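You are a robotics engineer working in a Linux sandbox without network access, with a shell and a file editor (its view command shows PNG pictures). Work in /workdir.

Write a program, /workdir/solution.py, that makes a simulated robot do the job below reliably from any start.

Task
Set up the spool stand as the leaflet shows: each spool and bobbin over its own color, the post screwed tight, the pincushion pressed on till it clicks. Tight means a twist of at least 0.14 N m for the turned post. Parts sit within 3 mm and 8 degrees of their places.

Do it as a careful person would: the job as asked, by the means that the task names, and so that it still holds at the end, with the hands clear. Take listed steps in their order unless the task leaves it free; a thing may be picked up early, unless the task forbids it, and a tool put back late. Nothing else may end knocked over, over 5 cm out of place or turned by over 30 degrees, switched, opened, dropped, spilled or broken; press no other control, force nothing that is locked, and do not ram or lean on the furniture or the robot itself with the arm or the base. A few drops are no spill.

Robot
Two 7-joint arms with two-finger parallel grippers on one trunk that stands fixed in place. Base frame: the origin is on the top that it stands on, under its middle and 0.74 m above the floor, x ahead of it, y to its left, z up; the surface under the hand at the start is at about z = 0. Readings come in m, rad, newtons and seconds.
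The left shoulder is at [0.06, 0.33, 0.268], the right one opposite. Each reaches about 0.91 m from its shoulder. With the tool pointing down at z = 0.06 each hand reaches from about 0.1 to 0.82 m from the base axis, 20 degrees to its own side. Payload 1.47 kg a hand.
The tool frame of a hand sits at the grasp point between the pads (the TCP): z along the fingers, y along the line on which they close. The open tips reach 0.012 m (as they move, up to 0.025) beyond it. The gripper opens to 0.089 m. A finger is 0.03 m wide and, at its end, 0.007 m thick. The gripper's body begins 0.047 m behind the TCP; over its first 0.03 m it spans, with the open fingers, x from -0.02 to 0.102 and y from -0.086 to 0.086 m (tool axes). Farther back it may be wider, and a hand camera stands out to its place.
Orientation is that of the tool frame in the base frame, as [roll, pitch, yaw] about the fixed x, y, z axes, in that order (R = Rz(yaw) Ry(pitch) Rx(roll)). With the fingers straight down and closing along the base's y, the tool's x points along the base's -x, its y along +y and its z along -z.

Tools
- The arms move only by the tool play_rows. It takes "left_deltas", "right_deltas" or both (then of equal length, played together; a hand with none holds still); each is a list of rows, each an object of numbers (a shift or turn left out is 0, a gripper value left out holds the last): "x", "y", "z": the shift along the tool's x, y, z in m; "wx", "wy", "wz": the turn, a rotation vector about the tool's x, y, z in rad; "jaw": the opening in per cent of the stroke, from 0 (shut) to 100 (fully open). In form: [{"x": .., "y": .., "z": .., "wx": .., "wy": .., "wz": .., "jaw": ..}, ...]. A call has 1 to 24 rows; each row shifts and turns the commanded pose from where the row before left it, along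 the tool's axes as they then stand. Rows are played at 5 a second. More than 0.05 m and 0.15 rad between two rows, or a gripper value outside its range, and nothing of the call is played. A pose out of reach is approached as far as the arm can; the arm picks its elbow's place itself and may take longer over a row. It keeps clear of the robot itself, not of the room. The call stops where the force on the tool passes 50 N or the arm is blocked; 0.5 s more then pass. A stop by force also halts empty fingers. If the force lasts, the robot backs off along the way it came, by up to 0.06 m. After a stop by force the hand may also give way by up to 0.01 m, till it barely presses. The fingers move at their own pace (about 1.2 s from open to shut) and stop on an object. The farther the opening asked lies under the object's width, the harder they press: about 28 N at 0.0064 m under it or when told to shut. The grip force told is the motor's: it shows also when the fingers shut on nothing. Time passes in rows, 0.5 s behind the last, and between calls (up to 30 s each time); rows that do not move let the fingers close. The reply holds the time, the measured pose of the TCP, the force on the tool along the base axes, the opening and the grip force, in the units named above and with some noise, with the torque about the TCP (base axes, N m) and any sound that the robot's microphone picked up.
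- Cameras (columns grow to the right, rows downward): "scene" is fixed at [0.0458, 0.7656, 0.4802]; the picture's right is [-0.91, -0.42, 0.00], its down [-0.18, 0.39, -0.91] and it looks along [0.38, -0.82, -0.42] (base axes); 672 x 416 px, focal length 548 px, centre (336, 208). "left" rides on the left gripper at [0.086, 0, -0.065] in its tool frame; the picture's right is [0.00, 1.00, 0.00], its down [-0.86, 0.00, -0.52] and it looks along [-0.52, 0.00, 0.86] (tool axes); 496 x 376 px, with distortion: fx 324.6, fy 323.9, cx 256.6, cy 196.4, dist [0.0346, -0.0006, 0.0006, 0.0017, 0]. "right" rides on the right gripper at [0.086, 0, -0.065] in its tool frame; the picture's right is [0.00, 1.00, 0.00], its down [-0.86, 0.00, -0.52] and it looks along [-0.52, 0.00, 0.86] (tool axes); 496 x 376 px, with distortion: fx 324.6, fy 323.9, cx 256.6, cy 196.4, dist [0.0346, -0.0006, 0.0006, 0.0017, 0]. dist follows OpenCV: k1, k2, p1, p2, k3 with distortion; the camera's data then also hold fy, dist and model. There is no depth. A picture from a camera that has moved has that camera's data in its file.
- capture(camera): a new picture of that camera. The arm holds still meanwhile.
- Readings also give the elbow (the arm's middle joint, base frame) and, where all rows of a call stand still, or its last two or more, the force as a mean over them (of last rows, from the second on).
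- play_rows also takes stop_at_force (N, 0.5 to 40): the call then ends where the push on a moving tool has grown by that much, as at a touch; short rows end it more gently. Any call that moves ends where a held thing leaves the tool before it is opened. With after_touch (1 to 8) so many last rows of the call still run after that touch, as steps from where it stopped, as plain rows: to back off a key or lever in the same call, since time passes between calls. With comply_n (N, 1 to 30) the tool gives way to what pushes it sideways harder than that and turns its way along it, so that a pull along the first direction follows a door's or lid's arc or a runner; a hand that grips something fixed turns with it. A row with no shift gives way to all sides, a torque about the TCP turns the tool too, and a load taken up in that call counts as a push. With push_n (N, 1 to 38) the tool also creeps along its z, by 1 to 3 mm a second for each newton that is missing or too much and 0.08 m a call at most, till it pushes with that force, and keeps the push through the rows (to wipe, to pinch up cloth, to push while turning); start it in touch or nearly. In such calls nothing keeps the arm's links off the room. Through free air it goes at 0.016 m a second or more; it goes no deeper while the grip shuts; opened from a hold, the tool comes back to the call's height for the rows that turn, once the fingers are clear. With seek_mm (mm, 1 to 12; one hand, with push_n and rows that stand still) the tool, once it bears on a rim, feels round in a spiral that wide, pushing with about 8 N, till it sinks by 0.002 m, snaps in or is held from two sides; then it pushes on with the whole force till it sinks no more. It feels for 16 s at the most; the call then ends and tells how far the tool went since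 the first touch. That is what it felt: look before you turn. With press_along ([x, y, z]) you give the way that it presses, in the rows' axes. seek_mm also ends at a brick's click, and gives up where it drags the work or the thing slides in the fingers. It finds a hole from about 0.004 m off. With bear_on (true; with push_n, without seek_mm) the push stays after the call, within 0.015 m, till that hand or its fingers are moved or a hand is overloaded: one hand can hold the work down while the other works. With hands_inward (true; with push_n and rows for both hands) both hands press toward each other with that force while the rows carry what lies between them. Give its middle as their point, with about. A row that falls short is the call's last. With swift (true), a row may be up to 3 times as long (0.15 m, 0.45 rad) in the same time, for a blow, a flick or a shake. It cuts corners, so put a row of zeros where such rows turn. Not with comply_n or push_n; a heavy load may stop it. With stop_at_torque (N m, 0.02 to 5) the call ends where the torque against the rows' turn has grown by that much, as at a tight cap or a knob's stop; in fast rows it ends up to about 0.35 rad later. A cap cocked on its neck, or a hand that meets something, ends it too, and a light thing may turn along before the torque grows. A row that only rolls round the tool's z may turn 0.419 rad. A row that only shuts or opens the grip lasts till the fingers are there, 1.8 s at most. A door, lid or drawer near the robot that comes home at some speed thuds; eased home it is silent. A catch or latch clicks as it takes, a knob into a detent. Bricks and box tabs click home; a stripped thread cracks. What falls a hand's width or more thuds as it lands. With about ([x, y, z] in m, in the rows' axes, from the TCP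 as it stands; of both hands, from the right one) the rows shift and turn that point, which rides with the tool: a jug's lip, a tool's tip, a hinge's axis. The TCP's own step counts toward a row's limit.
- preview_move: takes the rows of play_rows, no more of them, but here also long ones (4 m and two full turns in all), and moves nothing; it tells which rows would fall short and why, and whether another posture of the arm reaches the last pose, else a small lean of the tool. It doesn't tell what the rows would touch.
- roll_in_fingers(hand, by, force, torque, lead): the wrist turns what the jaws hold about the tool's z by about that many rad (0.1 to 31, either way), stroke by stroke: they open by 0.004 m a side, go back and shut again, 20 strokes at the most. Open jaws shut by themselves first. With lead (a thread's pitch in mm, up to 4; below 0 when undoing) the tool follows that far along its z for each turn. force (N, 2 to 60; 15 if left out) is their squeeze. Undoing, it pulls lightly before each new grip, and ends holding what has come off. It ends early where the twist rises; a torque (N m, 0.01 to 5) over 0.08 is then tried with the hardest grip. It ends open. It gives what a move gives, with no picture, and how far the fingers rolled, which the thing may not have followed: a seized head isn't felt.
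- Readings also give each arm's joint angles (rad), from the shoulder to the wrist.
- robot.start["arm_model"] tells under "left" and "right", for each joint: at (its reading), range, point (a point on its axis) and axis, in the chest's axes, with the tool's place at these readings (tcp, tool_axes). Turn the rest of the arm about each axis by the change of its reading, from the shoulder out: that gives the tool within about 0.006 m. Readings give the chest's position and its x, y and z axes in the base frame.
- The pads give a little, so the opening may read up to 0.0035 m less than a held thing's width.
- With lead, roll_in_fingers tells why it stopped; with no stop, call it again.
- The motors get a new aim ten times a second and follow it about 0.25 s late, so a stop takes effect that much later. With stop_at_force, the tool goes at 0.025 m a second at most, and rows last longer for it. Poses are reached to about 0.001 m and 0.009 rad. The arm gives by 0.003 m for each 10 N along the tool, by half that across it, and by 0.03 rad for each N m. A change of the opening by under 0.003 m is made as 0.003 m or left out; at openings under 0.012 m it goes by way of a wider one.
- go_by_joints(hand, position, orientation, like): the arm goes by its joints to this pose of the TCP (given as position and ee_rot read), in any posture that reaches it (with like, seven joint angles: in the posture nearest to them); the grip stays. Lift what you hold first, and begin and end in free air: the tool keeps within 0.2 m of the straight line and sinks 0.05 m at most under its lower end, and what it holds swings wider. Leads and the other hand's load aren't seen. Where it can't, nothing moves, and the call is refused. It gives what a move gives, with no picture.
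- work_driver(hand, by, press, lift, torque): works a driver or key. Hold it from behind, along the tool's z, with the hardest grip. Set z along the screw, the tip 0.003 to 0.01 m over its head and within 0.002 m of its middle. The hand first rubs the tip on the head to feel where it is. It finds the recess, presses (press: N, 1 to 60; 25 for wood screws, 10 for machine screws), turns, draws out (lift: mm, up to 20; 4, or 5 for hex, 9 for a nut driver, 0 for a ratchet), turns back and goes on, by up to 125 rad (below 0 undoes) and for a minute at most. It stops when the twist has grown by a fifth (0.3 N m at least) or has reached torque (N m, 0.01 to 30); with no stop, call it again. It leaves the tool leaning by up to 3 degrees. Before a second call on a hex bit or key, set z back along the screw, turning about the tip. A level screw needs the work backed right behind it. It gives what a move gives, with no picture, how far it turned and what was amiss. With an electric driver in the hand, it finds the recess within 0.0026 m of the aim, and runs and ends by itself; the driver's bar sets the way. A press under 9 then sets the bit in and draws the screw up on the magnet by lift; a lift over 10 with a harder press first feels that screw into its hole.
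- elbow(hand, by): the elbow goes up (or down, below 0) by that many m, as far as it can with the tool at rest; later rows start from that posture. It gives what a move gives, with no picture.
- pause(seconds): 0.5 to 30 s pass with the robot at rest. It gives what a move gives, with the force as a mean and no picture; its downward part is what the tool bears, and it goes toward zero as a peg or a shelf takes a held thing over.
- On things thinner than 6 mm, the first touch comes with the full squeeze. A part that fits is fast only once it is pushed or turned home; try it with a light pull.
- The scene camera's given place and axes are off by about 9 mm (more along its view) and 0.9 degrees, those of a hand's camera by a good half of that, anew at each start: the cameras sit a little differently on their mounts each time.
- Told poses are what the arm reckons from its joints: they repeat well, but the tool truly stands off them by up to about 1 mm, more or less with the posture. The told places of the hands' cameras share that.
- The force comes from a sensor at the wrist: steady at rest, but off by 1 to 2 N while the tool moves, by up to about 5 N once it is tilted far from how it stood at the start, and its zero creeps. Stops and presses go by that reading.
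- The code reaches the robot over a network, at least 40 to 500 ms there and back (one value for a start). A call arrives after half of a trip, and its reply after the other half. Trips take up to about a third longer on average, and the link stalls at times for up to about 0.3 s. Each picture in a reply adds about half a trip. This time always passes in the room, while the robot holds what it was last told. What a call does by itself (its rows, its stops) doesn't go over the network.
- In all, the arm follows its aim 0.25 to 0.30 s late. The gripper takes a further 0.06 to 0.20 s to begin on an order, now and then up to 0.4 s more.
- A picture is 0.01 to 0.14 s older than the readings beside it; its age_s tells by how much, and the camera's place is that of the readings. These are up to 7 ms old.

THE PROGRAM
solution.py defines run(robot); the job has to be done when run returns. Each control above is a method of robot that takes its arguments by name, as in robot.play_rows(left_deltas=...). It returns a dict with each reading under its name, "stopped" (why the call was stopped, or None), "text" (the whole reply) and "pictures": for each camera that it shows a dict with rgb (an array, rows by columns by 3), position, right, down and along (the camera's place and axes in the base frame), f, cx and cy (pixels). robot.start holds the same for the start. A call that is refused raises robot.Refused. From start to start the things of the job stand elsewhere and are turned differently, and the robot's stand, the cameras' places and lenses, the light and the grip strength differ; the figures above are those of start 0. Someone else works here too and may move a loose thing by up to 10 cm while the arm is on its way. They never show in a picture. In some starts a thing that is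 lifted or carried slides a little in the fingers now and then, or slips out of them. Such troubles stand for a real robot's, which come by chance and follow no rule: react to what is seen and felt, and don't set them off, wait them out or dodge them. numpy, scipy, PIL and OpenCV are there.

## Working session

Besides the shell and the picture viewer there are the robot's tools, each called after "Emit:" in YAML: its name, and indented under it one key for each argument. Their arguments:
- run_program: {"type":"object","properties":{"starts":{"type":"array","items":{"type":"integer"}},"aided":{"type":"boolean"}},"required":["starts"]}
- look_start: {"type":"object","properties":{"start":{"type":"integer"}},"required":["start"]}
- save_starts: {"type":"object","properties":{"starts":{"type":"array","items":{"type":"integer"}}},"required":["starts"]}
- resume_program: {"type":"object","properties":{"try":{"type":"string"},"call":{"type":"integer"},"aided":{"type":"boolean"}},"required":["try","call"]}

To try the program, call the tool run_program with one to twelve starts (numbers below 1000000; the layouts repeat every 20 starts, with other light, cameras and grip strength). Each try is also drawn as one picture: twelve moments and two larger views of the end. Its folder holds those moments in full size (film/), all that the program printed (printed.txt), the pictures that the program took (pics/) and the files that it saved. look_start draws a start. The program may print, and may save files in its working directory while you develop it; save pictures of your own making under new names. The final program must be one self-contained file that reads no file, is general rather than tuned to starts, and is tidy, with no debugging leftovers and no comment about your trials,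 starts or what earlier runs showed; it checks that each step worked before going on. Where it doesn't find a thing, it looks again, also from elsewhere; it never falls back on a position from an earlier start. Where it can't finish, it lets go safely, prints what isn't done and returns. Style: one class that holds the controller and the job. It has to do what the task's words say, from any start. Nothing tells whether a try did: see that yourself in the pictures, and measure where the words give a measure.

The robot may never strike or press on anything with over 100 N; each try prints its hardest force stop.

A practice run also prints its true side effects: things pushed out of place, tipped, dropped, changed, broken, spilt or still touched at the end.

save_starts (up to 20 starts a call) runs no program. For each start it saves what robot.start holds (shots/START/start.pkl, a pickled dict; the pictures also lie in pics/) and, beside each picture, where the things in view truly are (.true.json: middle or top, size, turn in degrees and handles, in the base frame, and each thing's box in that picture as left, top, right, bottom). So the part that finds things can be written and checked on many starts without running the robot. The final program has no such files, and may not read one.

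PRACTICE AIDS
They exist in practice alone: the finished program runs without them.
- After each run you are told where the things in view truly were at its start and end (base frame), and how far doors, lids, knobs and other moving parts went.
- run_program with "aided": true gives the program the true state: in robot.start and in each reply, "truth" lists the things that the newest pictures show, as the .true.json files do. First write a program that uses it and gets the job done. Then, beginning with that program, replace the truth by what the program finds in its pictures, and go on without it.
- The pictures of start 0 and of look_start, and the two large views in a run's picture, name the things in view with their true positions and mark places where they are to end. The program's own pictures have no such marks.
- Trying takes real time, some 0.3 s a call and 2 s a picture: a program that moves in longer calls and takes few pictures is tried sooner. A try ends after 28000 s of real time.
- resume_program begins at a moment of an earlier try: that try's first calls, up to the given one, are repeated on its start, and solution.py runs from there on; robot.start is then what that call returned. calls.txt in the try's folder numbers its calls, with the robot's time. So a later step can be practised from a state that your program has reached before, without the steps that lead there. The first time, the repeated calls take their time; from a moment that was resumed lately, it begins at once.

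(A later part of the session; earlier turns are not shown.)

```bash
cd /workdir && grep -n -B14 -A22 "in the way of the fingers" runs/013_start54/log.txt | grep -v "fit_base\|check_base\|base True" | cut -c1-210; for s in 53 63; do echo == $s; grep -n -B9 -A16 "slipped" runs/013_start$s/log.txt | grep -v "fit_base\|check_base\|base True" | cut -c1-230; done
```

```text
487-  measure_part [366.1 237.7  10.7] [ 0.6 -0.   0.8] merit 0.87 share 0.92 seen [1. 1.] matched [0.79 0.74]
488-  yellow bobbin at [366.1 237.7  10.7] tilt 37 az -0 | ERR [ 0.1  0.7 -0.3] true tilt 36 (#246)
489- > plan yellow bobbin
490-  left cost 1.2+1.0 lean 45-> 8 open 33 hold [12.   0.  20.5] [-0.13 -0.   -0.99] drop 3 seat
491- > grip left yellow bobbin
492-  #247 t654 play l 1  p[375.8 256.  108.8] w32.8 F[ 0.  -0.3  0. ] q[ 0.18 -0.28  0.02  2.7   0.12  0.74  1.15]   
493-  #248 t656 go_b l   p[372.  237.7 124.3] w32.8 F[0.  0.4 0.3] q[0.18 0.3  0.01 2.02 0.13 1.58 0.14]   
494-  #249 t657 play l 2  p[372.3 237.8  98.8] w32.8 F[0.2 0.1 0.3] q[0.18 0.35 0.01 2.04 0.13 1.52 0.13]   
495-  #250 capture left
496-  fit_outline [366.2 237.6  10.6] [ 0.64 -0.    0.77] merit 0.77 share 0.92 seen [1. 1. 1.] matched [0.76 0.66 0.43]
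497:  !! grip RuntimeError('something is in the way of the fingers')
498- > recover
499- > measure yellow bobbin
500-  #251 t658 play l 2  p[372.2 237.8 124.2] w32.8 F[ 0.   0.5 -0.2] q[0.18 0.3  0.01 2.03 0.13 1.58 0.14]   
501-  #252 t660 play l 1  p[372.3 237.8 124. ] w88.9 F[ 0.   0.2 -0.1] q[0.18 0.3  0.01 2.02 0.13 1.58 0.14]   
502-  #253 t662 go_b l   p[385.9 232.7 108. ] w88.9 F[-0.1  0.1  0.2] q[ 0.23 -0.18  0.06  2.6   0.02  0.8   0.01]   
503-  #254 capture left
504-  #255 t664 go_b l   p[361.  217.8 108.2] w88.9 F[ 0.1 -0.2  0.2] q[ 0.43 -0.29 -0.04  2.72 -0.13  0.73 -1.34]   
505-  #256 capture left
510-  measure_part [366.3 237.7  10.6] [ 0.58 -0.04  0.81] merit 0.90 share 0.99 seen [1. 1.] matched [0.83 0.75]
511-  yellow bobbin at [366.3 237.7  10.6] tilt 36 az -4 | ERR [ 0.3  0.7 -0.4] true tilt 36 (#256)
512- > plan yellow bobbin
513-  left cost 2.3+0.4 lean 28-> 8 open 33 hold [-9.   0.  23.5] [-0.13 -0.   -0.99] drop 0 seat
514- > grip left yellow bobbin
515-  #257 t682 play l 1  p[361.3 217.8 108.1] w33.3 F[ 0.1 -0.3  0.2] q[ 0.43 -0.29 -0.04  2.72 -0.13  0.73 -1.34]   
516-  #258 t687 go_b l   p[370.5 240.7 150.5] w33.3 F[ 0.4  0.4 -0.1] q[ 1.63  0.09 -1.44  2.24  0.17  1.38  2.92]   
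517-  #259 t688 play l 3  p[369.8 240.7 100. ] w33.3 F[-0.1  0.6  0.4] q[ 1.42  0.31 -1.24  2.29  0.36  1.29  2.74]   
518-  #260 capture left
519-  fit_outline [366.5 237.3  10.6] [ 0.55 -0.01  0.83] merit 0.82 share 0.95 seen [1. 1. 1.] matched [0.67 0.68 0.66]
== 53
421-  fit_outline [254.6 174.2  13.2] [ 0.04 -0.01  1.  ] merit 0.81 share 0.94 seen [1. 1. 1.] matched [0.91 0.9  0.18]
422-  #196 t499 play r 1  p[257.5 174.   90.7] w33.3 F[ 0.2 -0.5 -0.4] q[ 1.23  0.37  0.    1.99 -0.18  0.73  1.23]   
423-  #197 t504 play r 24 {'stop_at_force': 4.0} p[257.  174.3  44.4] w33.3 F[ 0.2 -0.8 -0.2] q[ 1.23  0.46 -0.    2.   -0.2   0.62  1.26]   
424-  #198 t506 play r 4 {'stop_at_force': 4.0} p[256.8 174.3  36.2] w33.3 F[ 0.  -0.6 -0.3] q[ 1.23  0.48 -0.    2.01 -0.2   0.6   1.26]   
425-  #199 t507 play r 1  p[256.7 174.3  37.2] w20.1 F[ 0.2 -0.7 -0.2] q[ 1.23  0.48 -0.    2.01 -0.2   0.6   1.26]   
426-  held [-5.1 -0.  23.5] [ 0.131  0.    -0.991] red bobbin at [254.7 174.1  13.2] tilt 0 az -10 | ERR [-0.3  2.1 -0.8] true tilt 0 (#195)
427- #200 t508 play r 4  p[255.8 173.8 101.2] w20.1 F[ 0.2 -0.8 -0.5] q[ 1.22  0.35  0.01  1.98 -0.18  0.75  1.24]   
428- > mount right red bobbin
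429-  #201 t510 go_b r   p[328.3  85.8 131.6] w0.0 F[ 2.2 -0.7  0.6] q[ 0.93  0.13  0.08  2.22 -0.07  0.66  0.25] stopped (right hand): the held thing left the tool; the commanded pose is now the measured one  POSTURE OFF
430:  !! mount RuntimeError('it has slipped out of the fingers')
431- > recover
432- #202 t512 play r 1  p[326.4  87.2 131. ] w88.7 F[-0.1 -0.6 -0.2] q[ 0.93  0.13  0.08  2.22 -0.06  0.66  0.25]   
433- #203 t514 go_b r   p[ 479.2 -237.3  257.8] w88.7 F[-0.1 -0.6 -0.3] q[ 0.26 -0.2  -0.01  2.19 -0.06  1.09  0.14]   
434- #204 t516 go_b r   p[ 330.2 -499.6  360. ] w88.7 F[ 0.1 -0.6 -0.1] q[-0.4  -0.54 -0.11  2.15 -0.06  1.52  0.03]   
435- #205 t518 go_b l   p[422.4  85.5 224.9] w88.7 F[-0.5 -0.1  0.2] q[ 0.54 -0.08  0.04  2.14  0.02  1.11  0.58]   
436- #206 capture left
437- ** red bobbin moved [0.255, 0.172, 0.014] (#195) -> [0.309, 0.099, 0.014] tilt 0
438- #207 t522 go_b l   p[329.3  -9.2 224.6] w88.7 F[-0.6 -0.3  0.5] q[ 0.73 -0.1   0.17  2.15  0.    1.11 -0.67]   
439- #208 capture left
440- > search red bobbin
441-  search_part [309.  100.7  14. ] [ 0. -0.  1.] merit 1.06 share 0.94 seen [1. 1.] matched [0.99 0.98]
442-  red bobbin at [309.  100.7  14. ] tilt 0 az -55 | ERR [0.  1.7 0. ] true tilt 0 (#208)
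443- > measure red bobbin
444-  #209 t524 go_b l   p[309.6  81.6 111.8] w88.7 F[-0.5 -0.3  0.6] q[ 0.79 -0.17  0.02  2.58 -0.07  0.78 -0.7 ]   
445-  #210 capture left
446-  #211 t526 go_b l   p[327.8 101.8 111.7] w88.7 F[-0.4 -0.6  0.6] q[ 0.6  -0.16  0.08  2.57  0.08  0.79  0.63]   
== 63
376-  #183 t502 play l 1  p[341.7 275.9  87.8] w32.8 F[ 0.6 -0.1  0.2] q[-0.   -0.32 -0.05  2.84  0.61  0.76  1.  ]   
377-  #184 t508 play l 24 {'stop_at_force': 4.0} p[342.8 275.2  40.6] w32.8 F[0.8 0.2 0.4] q[ 0.06 -0.13 -0.06  2.84  0.79  0.6   0.82]   
378-  #185 t510 play l 4 {'stop_at_force': 4.0} p[342.4 275.3  33.1] w32.8 F[0.8 0.2 0.9] q[ 0.06 -0.09 -0.06  2.83  0.83  0.58  0.78]   
379-  #186 t511 play l 1  p[342.3 275.4  33.5] w20.2 F[0.4 0.  2. ] q[ 0.06 -0.1  -0.06  2.83  0.82  0.58  0.79]   
380-  held [12.3 -0.  21.1] [ 0.  0. -1.] red bobbin at [342.5 278.    9.2] tilt 24 az 88 | ERR [ 0.5  0.  -0.8] true tilt 30 (#182)
381- #187 t513 play l 4  p[341.5 275.6  97.7] w20.2 F[ 0.7 -0.1 -0.3] q[-0.01 -0.36 -0.04  2.83  0.58  0.79  1.02]   
382- > mount left red bobbin
383-  #188 t514 play l 2  p[341.9 275.  122.3] w20.2 F[ 0.5  0.  -0.1] q[-0.04 -0.43 -0.04  2.81  0.53  0.88  1.09]   
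384-  #189 t515 go_b l   p[376.4 170.7 149.6] w0.0 F[ -4.3 -14.9   1.5] q[ 0.31 -0.17  0.02  2.46  0.3   1.02  0.86] stopped (left hand): the held thing left the tool; the commanded pose is now the measured one  POSTURE OFF
385:  !! mount RuntimeError('it has slipped out of the fingers')
386- > recover
387- #190 t518 play l 1  p[379.7 184.7 147.2] w88.9 F[0.7 0.  0.1] q[ 0.29 -0.18  0.    2.47  0.28  1.01  0.87]   
388- #191 t519 go_b l   p[468.5 195.8 225.1] w88.9 F[0.4 0.  0.1] q[ 0.3  -0.11  0.01  2.17  0.02  1.11  0.56]   
389- #192 capture left
390- ** red bobbin moved [0.342, 0.278, 0.01] (#182) -> [0.421, 0.0, 0.01] tilt 90
391- #193 t522 go_b l   p[401.   78.7 224.5] w88.9 F[0.5 0.  0.1] q[ 0.51 -0.13  0.13  2.19 -0.    1.1  -0.67]   
392- #194 capture left
393- > search red bobbin
394-  search_part [422.1  -0.2  10.1] [ 0.39 -0.92  0.  ] merit 0.84 share 0.95 seen [1.   0.41] matched [0.8  0.68]
395-  red bobbin at [422.1  -0.2  10.1] tilt 90 az -67 | ERR [ 1.1 -0.2  0.1] true tilt 90 (#194)
396- > measure red bobbin
397-  #195 t524 go_b l   p[431.3 -17.3 107.2] w88.9 F[ 0.5 -0.2  0. ] q[ 0.71  0.33  0.05  1.97 -0.04  0.92 -0.26]   
398-  #196 capture left
399-  #197 t528 go_b l   p[438.9   8.8 107.6] w88.9 F[ 0.9 -0.2 -0.1] q[ 0.72  0.26 -0.04  2.08  0.11  0.83  1.12]   
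400-  #198 capture left
```

```bash
cd /workdir && ls && wc -l src/*.py && cat src/1_basics.py
```

```text
__pycache__
dev
pics
runs
shots
solution.py
src
src_011
src_012
src_013
start0
v
   158 src/1_basics.py
   545 src/2_vision.py
   422 src/3_space.py
   770 src/4_job.py
  1895 total
"""Set up the spool stand in the leaflet's order: post, spools, bobbins, pincushion.

The hand cameras are calibrated on the stand's coloured pads, and every part is
measured by fitting its outline to the pictures. Grasps and arm postures are chosen
against a model of the table's things. Each step is checked by feel and by sight.
All lengths are in metres and all poses in the base frame, unless said otherwise.
"""
from contextlib import suppress
from itertools import product
from types import SimpleNamespace as Record

import cv2
import numpy as np
from scipy.optimize import least_squares
from scipy.spatial.transform import Rotation

HANDS = ("left", "right")
COLOURS = ("red", "yellow", "blue")
UP = np.array([0.0, 0.0, 1.0])
STROKE = 0.0888
EASY_POSTURE = np.array([0.5, -0.2, 0.0, 2.1, 0.0, 1.2, 0.0])
POSTURE_WEIGHTS = np.array([0.25, 0.5, 0.8, 0.4, 0.5, 0.3, 0.2])
MOST_BEND = np.array([4, 4, 1.8, 2.97, 4, 4, 4])
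FLOOR_ROOM, TRAVEL_ROOM, HOVER = 0.0012, 0.015, 0.065
TRIES = 12
GIVE_PER_NEWTON = 0.0005
TIGHT_TWIST, TRIED_TWIST = 0.14, 0.2

BASE_RADIUS, BASE_TOP = 0.071, 0.018
PAD_RING, PAD_RADIUS, PAD_TOP = 0.046, 0.0187, 0.019
PIN_TOP, STUD_TOP = 0.081, 0.030
EDGE_SWELL = -0.00013
BOARD_SIZES, BOARD_TOP = ((0.22, 0.16), (0.16, 0.16)), 0.008
LEAFLET_WIDTH, LEAFLET_LENGTH, LEAFLET_LEAN = 0.42, 0.30, 0.49


def unit(v):
    v = np.asarray(v, float)
    return v / np.maximum(np.linalg.norm(v, axis=-1, keepdims=True), 1e-12)


def turn(vector):
    return Rotation.from_rotvec(vector).as_matrix()


def heading(angle):
    """Level unit vectors at these angles from the base's x."""
    return np.stack([np.cos(angle), np.sin(angle), np.zeros_like(angle, dtype=float)], axis=-1)


def grid_points(xs, ys, zs):
    return np.array(list(product(xs, ys, zs)))


def frame_about(axis):
    """Axes, as columns, with this z and a level x."""
    level = unit(np.cross(UP, axis) + [1e-9, 0.0, 0.0])
    return np.stack([level, np.cross(axis, level), axis], axis=-1)


def angle_between(a, b):
    return float(np.arccos(np.clip(np.dot(a, b), -1.0, 1.0)))


def pointing_down(yaw, lean=0.0):
    """Tool axes with the camera on the side `yaw`, the hand leaning to that side by `lean`."""
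    x = heading(yaw)
    return np.column_stack([x, np.cross(x, UP), -UP]) @ turn([0.0, -lean, 0.0])


def tip_reach(opening):
    """How far the fingertips stand beyond the tool point at this opening."""
    return np.sqrt(0.055 ** 2 - (opening / 2 - 0.0089) ** 2) - 0.030


def finger_corners(opening, side):
    """The corners of one finger in the tool frame."""
    tip = tip_reach(opening)
    return np.array([(x, side * (opening / 2 + y), tip - z) for x in (-0.015, 0.015)
                     for y, z in ((0, 0), (0.007, 0), (0.013, 0.012), (0.016, 0.06), (0, 0.06))])


def mesh(profile, segments, step):
    """Faces and edges of a turned shape, cut into so many segments and into rings `step` apart."""
    rings = []
    for (z0, r0, finish), (z1, r1, _) in zip(profile, profile[1:]):
        count = int(np.ceil(np.hypot(z1 - z0, r1 - r0) / 1e3 / step))
        rings += [(z0 + (z1 - z0) * i / count, r0 + (r1 - r0) * i / count, finish) for i in range(count)]
    z, r = np.array([ring[:2] for ring in rings] + [profile[-1][:2]]).T[..., None, None] / 1e3
    finish = np.repeat([ring[2] for ring in rings], segments).reshape(-1, segments)
    corners = r * heading(np.linspace(0, 2 * np.pi, segments + 1)) + z * UP
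    round_it, up_it = np.diff(corners, axis=1), np.diff(corners, axis=0)
    area = np.cross(round_it[1:] + round_it[:-1], up_it[:, 1:] + up_it[:, :-1]) / 4
    normal, ring_middle = unit(area), corners[:, :-1] + round_it / 2
    crease = (np.sum(normal[1:] * normal[:-1], axis=-1) < 0.5) | (finish[1:] != finish[:-1]) & (finish[1:] != "green")

    def both(on_rings, on_seams):
        return np.concatenate([a.reshape(-1, *a.shape[2:]) for a in (on_rings, on_seams)])

    return Record(
        faces=((ring_middle[1:] + ring_middle[:-1]) / 2).reshape(-1, 3), area=area.reshape(-1, 3),
        finish=finish.ravel(), edges=both(ring_middle[1:-1], (corners[:-1] + up_it / 2)[:, :-1]),
        run=both(round_it[1:-1], up_it[:, :-1]), crease=both(crease, np.zeros(finish.shape, bool)),
        one_side=both(normal[1:], normal), other_side=both(normal[:-1], np.roll(normal, 1, axis=1)))


def make_kind(profile, **traits):
    """A kind of part: a turned shape about its middle, z up as on the finished stand.

    profile: (z, radius, finish from here on) in mm; the finish "own" is the part's colour.
    seat: the height of its middle on the stand; engaged: up to how far above that it is on its pin.
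    tilts, flat, rests: in degrees, how it is likely to lie, lies on level ground, and may be put down.
    grip: (from z, to z, the length wanted between the pads) in mm; bite: how far inside their edge.
    drops: the heights above its end at which it may be let go.
    """
    z, r = np.array([point[:2] for point in profile]).T / 1e3
    return Record(z=z, r=r, half=-z.min(), radius=r.max(), coarse=mesh(profile, 14, r.max() / 2.4),
                  fine=mesh(profile, 48, 0.0025), **traits)


KINDS = {
    "spool": make_kind(
        seat=0.040, engaged=0.051, reversible=True, tilts=(0, 18, 90), flat=(0, 90), rests=(0, 90),
        grip=(-21, 21, 20), bite=0.003, drops=(0, 0.005, 0.01), profile=[
            (-21, 0, "hole"), (-21, 3.1, "wood"), (-21, 15, "wood"), (-17.7, 15, "wood"), (-17.7, 14.2, "own"),
            (17.7, 14.2, "wood"), (17.7, 15, "wood"), (21, 15, "wood"), (21, 3.1, "hole"), (21, 0, "")]),
    "bobbin": make_kind(
        seat=0.067, engaged=0.012, reversible=True, tilts=(0, 37, 90), flat=(0, 90), rests=(0, 38, 90),
        grip=(-6, 6, 10), bite=0.0025, drops=(0, 0.003, 0.006, 0.009), profile=[
            (-6, 0, "hole"), (-6, 2.8, "own"), (-6, 10, "own"), (-4, 9.5, "own"), (4, 9.5, "own"), (6, 10, "own"),
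            (6, 2.8, "hole"), (6, 0, "")]),
    "post": make_kind(
        seat=0.0675, engaged=0.007, reversible=False, tilts=(0, 83, 97), flat=(0,), rests=(0, 90),
        grip=(-49.5, -19, 24), straight_grip=(33, 39, 6), bite=0.003, drops=(0,), profile=[
            (-49.5, 0, "hole"), (-49.5, 3.2, "own"), (-49.5, 13, "own"), (-19, 13, "own"), (-10.8, 7.8, "own"),
            (1, 10.4, "own"), (11, 10.9, "own"), (27.5, 7.8, "own"), (33.2, 12.8, "own"), (38.9, 12.8, "own"),
            (38.9, 5, "wood"), (48.7, 5, "wood"), (48.7, 0, "")]),
    "cushion": make_kind(
        seat=0.131, engaged=0.0055, reversible=False, tilts=(0, 77, 180), flat=(0, 77, 180), rests=(0, 77, 95),
        grip=(3, 9, 6), straight_grip=(3, 9, 6), bite=0.008, drops=(0,), profile=[
            (-24, 0, "hole"), (-24, 5, "brown"), (-24, 16.3, "brown"), (-12.5, 16.3, "brown"), (-9, 21.5, "brown"),
            (-7.5, 19.5, "own"), (-2, 23.5, "own"), (3, 25.4, "own"), (9, 25.5, "own"), (15, 23.2, "own"),
            (20, 18.2, "own"), (23, 11.5, "green"), (24, 7, "green"), (24, 0, "")]),
}


def hang(kind, axis):
    """How far a part with this axis reaches below its middle."""
    rise = np.asarray(axis)[..., 2, None]
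    return np.max(KINDS[kind].r * np.sqrt(np.maximum(1 - rise ** 2, 0)) - KINDS[kind].z * rise, axis=-1)


def girth(kind, z):
    """A part's radius at these heights above its middle."""
    shape = KINDS[kind]
    return np.interp(z, shape.z + 1e-9 * np.arange(len(shape.z)), shape.r)
```

```bash
cd /workdir && cat src/3_space.py
```

```text
def make_arm(start, hand):
    """An arm's joints and tool as they stand at the readings `rest`. `spent` lists tool poses not to be used again."""
    model, chest, axes = start["arm_model"][hand], np.array(start["chest position"]), np.array(start["chest axes"])
    return Record(rest=np.array(model["at"]), limits=np.array(model["range"]), spent=[],
                  points=chest + model["point"] @ axes, axes=unit(model["axis"] @ axes), tcp=chest + model["tcp"] @ axes,
                  tool_axes=Rotation.from_matrix((model["tool_axes"] @ axes).T).as_matrix())


def forward(arm, joints):
    """For rows of joint angles: the tool's place and axes, and the joints' points and axes."""
    rotation, shift = np.eye(3), np.zeros((len(joints), 3))
    points, axes = [], []
    for point, axis, angle in zip(arm.points, arm.axes, (joints - arm.rest).T):
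        after = rotation @ turn(angle[:, None] * axis)
        points.append(rotation @ point + shift)
        axes.append(after @ axis)
        rotation, shift = after, points[-1] - after @ point
    return rotation @ arm.tcp + shift, rotation @ arm.tool_axes, np.stack(points, 1), np.stack(axes, 1)


def strain(joints):
    """How awkward these postures are. A wrist that is straight or bent backward counts extra."""
    return np.sum(((joints - EASY_POSTURE) * POSTURE_WEIGHTS) ** 2, axis=-1) + np.clip(1.2 - 4 * joints[..., 5], 0, 2)


def joint_bounds(arm):
    return np.maximum(arm.limits[:, 0] + 0.15, -MOST_BEND), np.minimum(arm.limits[:, 1] - 0.15, MOST_BEND)


def inverse(arm, places, axes, joints, rounds=40):
    """Joint angles near `joints` that put the tool at these poses, and whether they do."""
    low, high = joint_bounds(arm)
    for step in range(rounds):
        at, now, points, joint_axes = forward(arm, joints)
        error = np.hstack([places - at, 0.3 * Rotation.from_matrix(axes @ now.swapaxes(1, 2)).as_rotvec()])[..., None]
        slopes = np.concatenate([np.cross(joint_axes, at[:, None] - points), 0.3 * joint_axes], axis=-1)
        ease = ((EASY_POSTURE - joints) * POSTURE_WEIGHTS ** 2 * 0.3 * (step < rounds - 15))[..., None]
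        slopes = slopes * ~((joints <= low) | (joints >= high))[..., None] if step % 2 else slopes
        change = ease + slopes @ np.linalg.solve(slopes.swapaxes(1, 2) @ slopes + 1e-4 * np.eye(6),
                                                 error - slopes.swapaxes(1, 2) @ ease)
        change = change[..., 0] * 0.4 / np.maximum(np.abs(change).max(axis=1), 0.4)
        joints = np.clip(joints + change, low, high)
    return joints, np.linalg.norm(error[..., 0], axis=1) < 3e-4


def hand_balls(opening):
    """Balls (x, y, z, radius) in the tool frame that stand for the hand at this opening."""
    tip, across = tip_reach(opening), np.linspace(-0.015, 0.015, 5)
    finger = [(x, opening / 2 + y, tip - z, radius) for x in across for y, z, radius in (
        (0, 0, 0), (0.007, 0, 0), (0, 0.006, 0), (0.007, 0.006, 0), (0, 0.013, 0), (0.013, 0.011, 0),
        (0, 0.025, 0), (0.014, 0.022, 0.001))]
    finger += [(x, opening / 2 + y, tip - z, radius) for x in (-0.008, 0.008) for y, z, radius in (
        (0.008, 0.036, 0.011), (0.018, 0.048, 0.013), (0.028, 0.062, 0.016), (0.026, 0.078, 0.017))]
    body = [(grid_points((-0.01, 0.01), np.linspace(-0.04, 0.04, 6), (-0.06,)), 0.015),
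            (grid_points((-0.02, 0.02), np.linspace(-0.036, 0.036, 4), (-0.088, -0.115, -0.145)), 0.023),
            (grid_points((-0.04,), (0,), (-0.092, -0.112)), 0.021),
            (grid_points((0.086, 0.099), (-0.007, 0.007), (-0.077, -0.09)), 0.016),
            (np.array([(0.07, 0, -0.1), (0.05, 0, -0.112)]), 0.015),
            (grid_points((0,), (0,), (-0.175, -0.205, -0.235, -0.255)), 0.048)]
    return np.vstack([finger, np.multiply(finger, [1, -1, 1, 1])]
                     + [np.column_stack([points, np.full(len(points), radius)]) for points, radius in body])


def working_balls(width, spare):
    """The hand with its jaws `spare` wider than a part, and its fingers' ends when shut on that."""
    shut = hand_balls(width)
    return np.vstack([hand_balls(width + spare), shut[shut[:, 3] < 0.002]])


def held_balls(part, hold):
    """Points on a held part, as balls in the tool frame."""
    return np.pad(surface(part, hold.at, hold.axis)[::3], ((0, 0), (0, 1)))


def carried(balls, places, axes):
    """Balls in the tool frame, brought to each of these tool poses."""
    middles = places[:, None] + balls[:, :3] @ axes.swapaxes(1, 2)
    return np.concatenate([middles, np.broadcast_to(balls[:, 3:], middles[..., :1].shape)], axis=-1)


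def arm_balls(points, axes):
    """Balls that stand for the upper arm, and those for the forearm and wrist, from the joints."""
    def string(first, last, count, radius):
        middles = first[:, None] + (last - first)[:, None] * np.linspace(0, 1, count)[:, None]
        return np.pad(middles, ((0, 0), (0, 0), (0, 1)), constant_values=radius)

    shoulder, elbow, wrist = points[:, 1], points[:, 3], points[:, 4]
    bend = wrist + 0.18 * axes[:, 4] * np.sign(np.sum((elbow - wrist) * axes[:, 4], axis=1, keepdims=True))
    upper = [string(shoulder, points[:, 2], 6, 0.06), string(elbow - 0.04 * axes[:, 3], elbow + 0.04 * axes[:, 3], 2, 0.06)]
    lower = [string(elbow, bend, 4, 0.06), string(bend, wrist, 5, 0.05),
             string(wrist - 0.035 * axes[:, 5], wrist + 0.035 * axes[:, 5], 2, 0.05)]
    return np.concatenate(upper, axis=1), np.concatenate(lower, axis=1)


def solid(at, half, axes=np.eye(3), margin=0.0):
    """A box with three half sizes, or a cylinder with a radius and a half length, to keep `margin` away from."""
    return Record(at=np.asarray(at, float), half=np.array(half), axes=axes, margin=margin)


def rod(first, last, radius, margin):
    first, last = np.asarray(first, float), np.asarray(last, float)
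    return solid((first + last) / 2, (radius, np.linalg.norm(last - first) / 2), frame_about(unit(last - first)), margin)


# The room beside and behind the table, and the mast between the arms.
ROOM_AND_MAST = [solid((0, 1.56, 0), (2, 1, 0.4), margin=0.002), solid((0, -1.62, 0), (2, 1, 0.4), margin=0.002),
                 solid((-1.2, 0, 0), (1, 2, 0.4), margin=0.002), solid((-0.02, 0, 0), (0.1, 0.05, 0.125), margin=0.008),
                 rod((0, 0, 0.1), (-0.18, 0, 0.95), 0.025, 0.01)]


def part_solid(part, margin):
    shape = KINDS[part.kind]
    return solid(part.at, (shape.radius, shape.half), frame_about(part.axis), margin)


def distance(thing, points):
    local = np.abs((points - thing.at) @ thing.axes)
    if len(thing.half) == 2:
        local = np.stack([np.hypot(local[..., 0], local[..., 1]), local[..., 2]], axis=-1)
    beyond = local - thing.half
    return np.linalg.norm(np.maximum(beyond, 0), axis=-1) + np.minimum(beyond.max(axis=-1), 0) - thing.margin


def clearance(things, balls, enough=0.03):
    """The least room between each row of balls and these solids, up to `enough`."""
    room = np.full(len(balls), enough)
    middle = balls[..., :3].mean(axis=0)
    spread = np.max(np.linalg.norm(balls[..., :3] - middle, axis=-1) + balls[..., 3], axis=0)
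    for thing in things:
        near = distance(thing, middle) - spread < enough
        if near.any():
            room = np.minimum(room, np.min(distance(thing, balls[:, near, :3]) - balls[:, near, 3], axis=1))
    return room


def body_clearance(arm, joints, load, things):
    """The least room that a whole arm has in these postures, among solids and from itself."""
    places, axes, points, joint_axes = forward(arm, joints)
    upper, lower = arm_balls(points, joint_axes)
    hand = carried(load, places, axes)
    stout = hand[:, load[:, 3] > 0.01, None]
    gaps = np.linalg.norm(stout[..., :3] - upper[:, None, :, :3], axis=-1) - stout[..., 3] - upper[:, None, :, 3]
    outer = np.concatenate([lower[:, 3:], hand], axis=1)
    own = np.minimum(gaps.min(axis=(1, 2)), clearance([pillar(arm)], outer)) + 0.008
    return np.minimum(own, clearance(things, np.concatenate([upper[:, 3:], lower[:, :3], outer], axis=1)))


def pillar(arm):
    return rod(arm.points[0] * [1, 1, 0], arm.points[0] + 0.04 * UP, 0.065, 0.005)


def arm_solids(arm, joints, margin):
    """A resting arm with its hand, as solids for the other arm to avoid."""
    (at,), (axes,), (points,), _ = forward(arm, joints[None])
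    return [pillar(arm), rod(points[1], points[2], 0.1, margin), rod(points[3], points[4], 0.09, margin),
            solid(at + axes @ [0.025, 0, -0.14], (0.09, 0.09, 0.165), axes, margin)]


def postures(arm, places, axes, load, things, least):
    """For each tool pose the easiest posture with `least` room, and its strain; infinite where there is none."""
    seeds = np.array([EASY_POSTURE + [0, 0, 0, 0, wrist, 0, roll] for wrist, roll in product((0, -1.2, 1.2), (-2, 0, 2))])
    joints, reached = inverse(arm, np.repeat(places, len(seeds), axis=0), np.repeat(axes, len(seeds), axis=0),
                              np.tile(seeds, (len(places), 1)))
    if reached.any():
        reached[reached] = body_clearance(arm, joints[reached], load, things) >= least
    cost = np.where(reached, strain(joints), np.inf).reshape(len(places), -1)
    return joints.reshape(len(places), -1, 7)[np.arange(len(places)), cost.argmin(axis=1)], cost.min(axis=1)


def raised(arm, joints, lifts):
    """The postures that lift the tool straight up by these heights, as far as that can be done."""
    places, axes, _, _ = forward(arm, joints[None])
    found = [joints]
    for lift in lifts[1:]:
        (higher,), (reached,) = inverse(arm, places + lift * UP, axes, found[-1][None], rounds=15)
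        if not reached or np.abs(higher - found[-1]).max() > 0.5 or np.abs(higher - joints).max() > 1.0:
            break
        found.append(higher)
    return np.array(found)


def sweep(first, last, spacing):
    """Postures along an even turn of all joints, about `spacing` rad apart, and how far along each lies."""
    length = np.abs((last - first) * [1, 1, 1, 1, 0.8, 0.8, 0.4]).max()
    steps = np.linspace(0, 1, 3 + int(length / spacing))
    return first + steps[:, None] * (last - first), steps * length


def is_open_way(arm, first, last, load, things):
    """Whether an even turn of all joints keeps clear. Only next to a tight end may it be as tight as there."""
    for spacing in (0.15, 0.025):
        rows, along = sweep(first, last, spacing)
        room = body_clearance(arm, rows, load, things)
        due = np.minimum(room[0] + 0.04 * along, room[-1] + 0.04 * along[::-1]) - 0.002
        if np.any(room < np.minimum(due, TRAVEL_ROOM)):
            return False
    return True


def branch_out(arm, tree, toward, load, things):
    """Lengthen the nearest of a tree's ways toward a posture while the room lasts. Tells whether it got there."""
    way = min(tree, key=lambda way: np.sum((way[-1] - toward) ** 2))
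    rows, _ = sweep(way[-1], toward, 0.03)
    least, count = min(body_clearance(arm, rows[:1], load, things)[0] - 0.0003, TRAVEL_ROOM), 0
    while count < len(rows):
        blocked = np.flatnonzero(body_clearance(arm, rows[count:count + 16], load, things) < least)
        if blocked.size:
            tree += [way + [rows[count + blocked[0] - 3]]] if count + blocked[0] > 4 else []
            return False
        count += 16
    tree.append(way + [toward])
    return True


def roundabout_way(arm, first, last, load, things):
    """The postures of a way round what is between two postures, from random trees grown at both; or None."""
    chance, trees = np.random.default_rng(), ([[first]], [[last]])
    for step in range(600):
        grown, other = trees[step % 2], trees[1 - step % 2]
        near = grown[chance.integers(len(grown))][-1]
        aim = near + chance.uniform() * (EASY_POSTURE - near + chance.normal(size=7) * 0.8)
        size = len(grown)
        branch_out(arm, grown, np.clip(aim, *joint_bounds(arm)), load, things)
        if len(grown) > size and branch_out(arm, other, grown[-1][-1], load, things):
            way, short = trees[0][-1] + trees[1][-1][-2::-1], [0]
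            while short[-1] < len(way) - 1:
                short.append(next((k for k in range(len(way) - 1, short[-1] + 1, -1)
                                   if is_open_way(arm, way[short[-1]], way[k], load, things)), short[-1] + 1))
            return [way[k] for k in short]
    return None


def in_pieces(arm, first, last):
    """The postures that cut an even turn of all joints into pieces in which the tool goes nearly straight."""
    steps = np.linspace(0, 1, 11)[:, None]
    places = forward(arm, first + steps * (last - first))[0]
    if (np.linalg.norm(places - places[0] - steps * (places[-1] - places[0]), axis=1).max() < 0.14
            and places[:, 2].min() > min(places[0, 2], places[-1, 2]) - 0.03):
        return [last]
    return in_pieces(arm, first, (first + last) / 2) + in_pieces(arm, (first + last) / 2, last)


def find_way(arm, first, last, load, things):
    """A way between two postures: how far to lift the tool first, and the postures to pass from there; or None."""
    def roomy(rows):
        room = body_clearance(arm, rows, load, things)
        return np.flatnonzero(room >= min(TRAVEL_ROOM, room.max() - 0.002))

    lifts = (0.0, 0.025, 0.05, 0.08, 0.115, 0.155, 0.2)
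    starts, ends = raised(arm, first, lifts), raised(arm, last, lifts)
    pairs = sorted(product(roomy(starts), roomy(ends)), key=sum)
    for i, j in pairs:
        if is_open_way(arm, starts[i], ends[j], load, things):
            return lifts[i], in_pieces(arm, starts[i], ends[j])

    i, j = pairs[len(pairs) // 2]
    way = roundabout_way(arm, starts[i], ends[j], load, things)
    return way and (lifts[i], [piece for a, b in zip(way, way[1:]) for piece in in_pieces(arm, a, b)])


def is_end_hold(hold_axis):
    """Whether a part with this axis in the tool frame is held by its flat ends, not round its girth."""
    return abs(hold_axis[1]) > 0.5


def across(hold_axis):
    """The tool's axis that stands square to a held part's."""
    return np.eye(3)[0 if is_end_hold(hold_axis) else 1]


def held_width(kind, hold_axis):
    return 2 * (KINDS[kind].half if is_end_hold(hold_axis) else KINDS[kind].radius)


def tool_poses(hold_at, hold_axis, at, axis, sideways):
    """The tool's places and axes, if it holds a part so, the part is there, and `across` it points `sideways`."""
    def frame(first, second):
        first, second = np.broadcast_arrays(first, second)
        second = unit(second - first * np.sum(first * second, axis=-1, keepdims=True))
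        return np.stack([first, second, np.cross(first, second)], axis=-1)

    axes = frame(axis, sideways) @ frame(hold_axis, across(hold_axis)).T
    return at - (axes @ hold_at[..., None])[..., 0], axes


def rate_holds(part, tilt, straight):
    """The ways a part can sit between the pads, by slant and offset, with their costs for an end at this tilt.

    A `straight` hold has the part along the tool's z, to be screwed or pressed on.
    """
    shape = KINDS[part.kind]
    first, last, wanted = np.divide(shape.straight_grip if straight else shape.grip, 1e3)
    slants = np.radians([0.0] if straight else np.arange(-180, 180, 7.5))
    offsets = grid_points([0.0] if straight else np.arange(-0.012, 0.0121, 0.003), (0,), np.arange(-0.009, 0.0151, 0.0015))
    tip = tip_reach(2 * shape.radius)
    axis = np.column_stack([np.sin(slants), 0 * slants, -np.cos(slants)])[:, None]
    at = [0, 0, tip] + offsets * [1, 1, -1] - axis * (first + last) / 2

    touch = at[:, :, None] + axis[:, :, None] * np.linspace(first, last, 15)[:, None]
    inside = np.minimum(0.015 - np.abs(touch[..., 0]), np.minimum(tip - touch[..., 2], touch[..., 2] - tip + 0.026))
    grip = np.clip(inside / shape.bite, 0, 1).mean(axis=-1) * (last - first) / wanted

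    body = hand_balls(2 * shape.radius)
    body = body[body[:, 2] < -0.055]
    to_body = body[:, :3] - at[:, :, None]
    nearest = axis[:, :, None] * np.clip(np.sum(to_body * axis[:, :, None], axis=-1), -shape.half, shape.half)[..., None]
    apart = np.min(np.linalg.norm(to_body - nearest, axis=-1) - body[:, 3], axis=-1) > shape.radius + 0.003

    leans = np.angle(np.exp(1j * (slants[:, None] + [tilt, -tilt])))
    lean = leans[np.arange(len(slants)), np.abs(leans).argmin(axis=1)]
    up = np.column_stack([np.sin(lean), 0 * lean, -np.cos(lean)])[:, None]
    finger_low = np.minimum(*(np.sum(([x, 0, tip] - at) * up, axis=-1) for x in (-0.015, 0.015)))
    overhang = np.maximum(FLOOR_ROOM - hang(part.kind, [0, 0, np.cos(tilt)]) - finger_low, 0)

    cost = (4 * np.maximum(1 - grip, 0) + 1.3 * lean[:, None] ** 2 + overhang / 0.005
            + 2000 * offsets[:, 0] ** 2 + 10 * np.abs(offsets[:, 2] - (0.0135 if straight else 0.003)))
    usable = (grip > 0.45) & apart & (overhang <= shape.drops[-1]) & (np.abs(lean) < 1.45)[:, None]
    return Record(at=at, axis=axis[:, 0], cost=np.where(usable, cost, np.inf))


def end_holds(part):
    """The ways a part that lies flat can sit between the pads with its ends, with their costs."""
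    shape = KINDS[part.kind]
    offsets = grid_points(np.arange(-0.009, 0.0091, 0.003), (0,), np.arange(-0.003, shape.radius - FLOOR_ROOM, 0.0015))
    cost = 1.5 + 5000 * offsets[:, 0] ** 2 + 100 * np.abs(offsets[:, 2] - 0.005)
    return Record(at=([0, 0, tip_reach(2 * shape.half)] + offsets * [1, 1, -1])[None], axis=np.eye(3)[1:2], cost=cost[None])


def column_room(balls, places, axes, rise, things):
    """The least room for the hand at these poses and on the way straight up from them."""
    lifts = np.append(np.arange(0, min(rise, 0.04), 0.008), np.arange(0.04, rise + 0.01, 0.015))
    low = carried(balls, places, axes)
    return np.min([clearance(things, low + [0, 0, lift, 0]) for lift in lifts], axis=0)


def grasp_options(arm, part, holds, spare, things):
    """The grasps that this arm can make with its jaws `spare` wider than the part, best first."""
    width = held_width(part.kind, holds.axis[0])
    balls = working_balls(width, spare)
    tips = balls[(balls[:, 2] > 0.0) & np.isin(np.abs(balls[:, 0]), (0, 0.015))]
    options = []
    for side, slant in product((1, -1)[:1 + KINDS[part.kind].reversible], range(len(holds.axis))):
        usable = np.flatnonzero(np.isfinite(holds.cost[slant]))
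        closings = heading(np.arange(24) * np.pi / 12) @ frame_about(part.axis).T
        places, axes = tool_poses(holds.at[slant, usable, None], holds.axis[slant], part.at, side * part.axis, closings)
        facing = (axes[:, 2, 2] < -0.4) & (np.abs(closings[:, 2]) < 0.72)
        if not usable.size or not facing.any():
            continue
        places, axes = places[:, facing], axes[facing]
        room = clearance(things, carried(tips, places.reshape(-1, 3), np.tile(axes, (len(usable), 1, 1))))
        cost = holds.cost[slant, usable, None] + np.where(room > 0, np.exp(-np.abs(room) / 0.001), np.inf).reshape(len(usable), -1)
        for k, best in enumerate(cost.argmin(axis=0)):
            if np.isfinite(cost[best, k]):
                options.append(Record(
                    at=places[best, k], axes=axes[k], side=side, opening=width + spare,
                    hold=Record(at=holds.at[slant, usable[best]], axis=holds.axis[slant]),
                    cost=cost[best, k] + 0.6 * np.arccos(min(-axes[k, 2, 2], 1)) ** 2 + 3 * axes[k, 2, 1] ** 2))
    return reachable(arm, sorted(options, key=lambda option: option.cost)[:400], balls, HOVER, things)


def distrust(arm, pose):
    """A cost for a tool pose that is much like spent ones."""
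    return sum(2 * np.exp(-np.sum((pose.at - spent.at) ** 2) / 0.04 ** 2 - np.sum((pose.axes - spent.axes) ** 2) / 0.3)
               for spent in arm.spent)


def reachable(arm, options, balls, rise, things):
    """Those tool poses that the arm can come down to from `rise` above, with their postures, best first."""
    def poses():
        return np.array([option.at for option in options]), np.array([option.axes for option in options])

    if options:
        for option, room in zip(options, column_room(balls, *poses(), rise, things)):
            loose = [thing for thing in things if thing.margin > FLOOR_ROOM]
            beside = clearance(loose, carried(balls, option.at[None], option.axes[None]))[0] if room > 0 else 0.0
            option.cost += np.exp(-beside / 0.005) + distrust(arm, option) if room > 0 else np.inf
        options = sorted((option for option in options if np.isfinite(option.cost)), key=lambda option: option.cost)[:150]
    if not options:
        return []
    places, axes = poses()
    low, effort = postures(arm, places, axes, balls, things, 0.0)
    high, reached = inverse(arm, places + rise * UP, axes, low, rounds=15)
    reached &= (body_clearance(arm, high, balls, things) > 0) & (np.abs(high - low).max(axis=1) < 0.7)
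    for option, joints, cost in zip(options, high, np.where(reached, effort, np.inf)):
        option.joints, option.cost = joints, option.cost + 0.6 * cost
    return sorted((option for option in options if np.isfinite(option.cost)), key=lambda option: option.cost)


def best_placing(arm, part, hold, goals, things):
    """The best way to bring a part that is held so to one of these goals, or None."""
    balls = working_balls(held_width(part.kind, hold.axis), 0.008)
    yaws = np.tile(np.arange(24) * np.pi / 12, 2)
    closings = heading(yaws + np.repeat([np.pi / 2, -np.pi / 2], 24))
    for goal in goals:
        count = 48 if goal.tilt else 24
        ways = (np.sin(goal.tilt) * heading(yaws) + np.cos(goal.tilt) * UP)[:count]
        places, axes = tool_poses(hold.at, hold.axis, goal.at, ways, closings[:count])
        laid = goal.tilt and not KINDS[part.kind].reversible
        costs = hindrance(arm, goal.at, ways, things) if laid else np.zeros(count)
        for drop in KINDS[part.kind].drops:
            options = [Record(at=at + drop * UP, axes=frame, goal=goal, way=way, drop=drop, cost=drop / 0.005 + cost)
                       for at, frame, way, cost in zip(places, axes, ways, costs) if frame[2, 2] < -0.1]
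            options = reachable(arm, options, balls, goal.rise - drop, things)
            if options:
                return options[0]
    return None


def hindrance(arm, at, ways, things):
    """A cost for laying a part down with its top these ways, as the next grasp needs room on that side."""
    inward = np.maximum(ways @ unit((arm.points[0] - at) * [1, 1, 0]), 0)
    hand = at * [1, 1, 0] + 0.1 * UP + ways[:, None] * [1, 1, 0] * np.array([[0.05], [0.1], [0.15]])
    return 4 * inward + 50 * (0.03 - clearance(things, np.pad(hand, ((0, 0), (0, 0), (0, 1)), constant_values=0.05)))


def viewpoints(camera, target, reach, yaws, elevations, aside):
    """Tool poses whose camera sees `target` from these directions, `aside` of the picture's middle."""
    level = np.arcsin(camera.told_axes[2, 2])
    axes = np.array([pointing_down(yaw, level - elevation) for yaw, elevation in zip(yaws, elevations)])
    return target - axes @ (camera.told_at + camera.told_axes @ [*aside, reach]), axes
```

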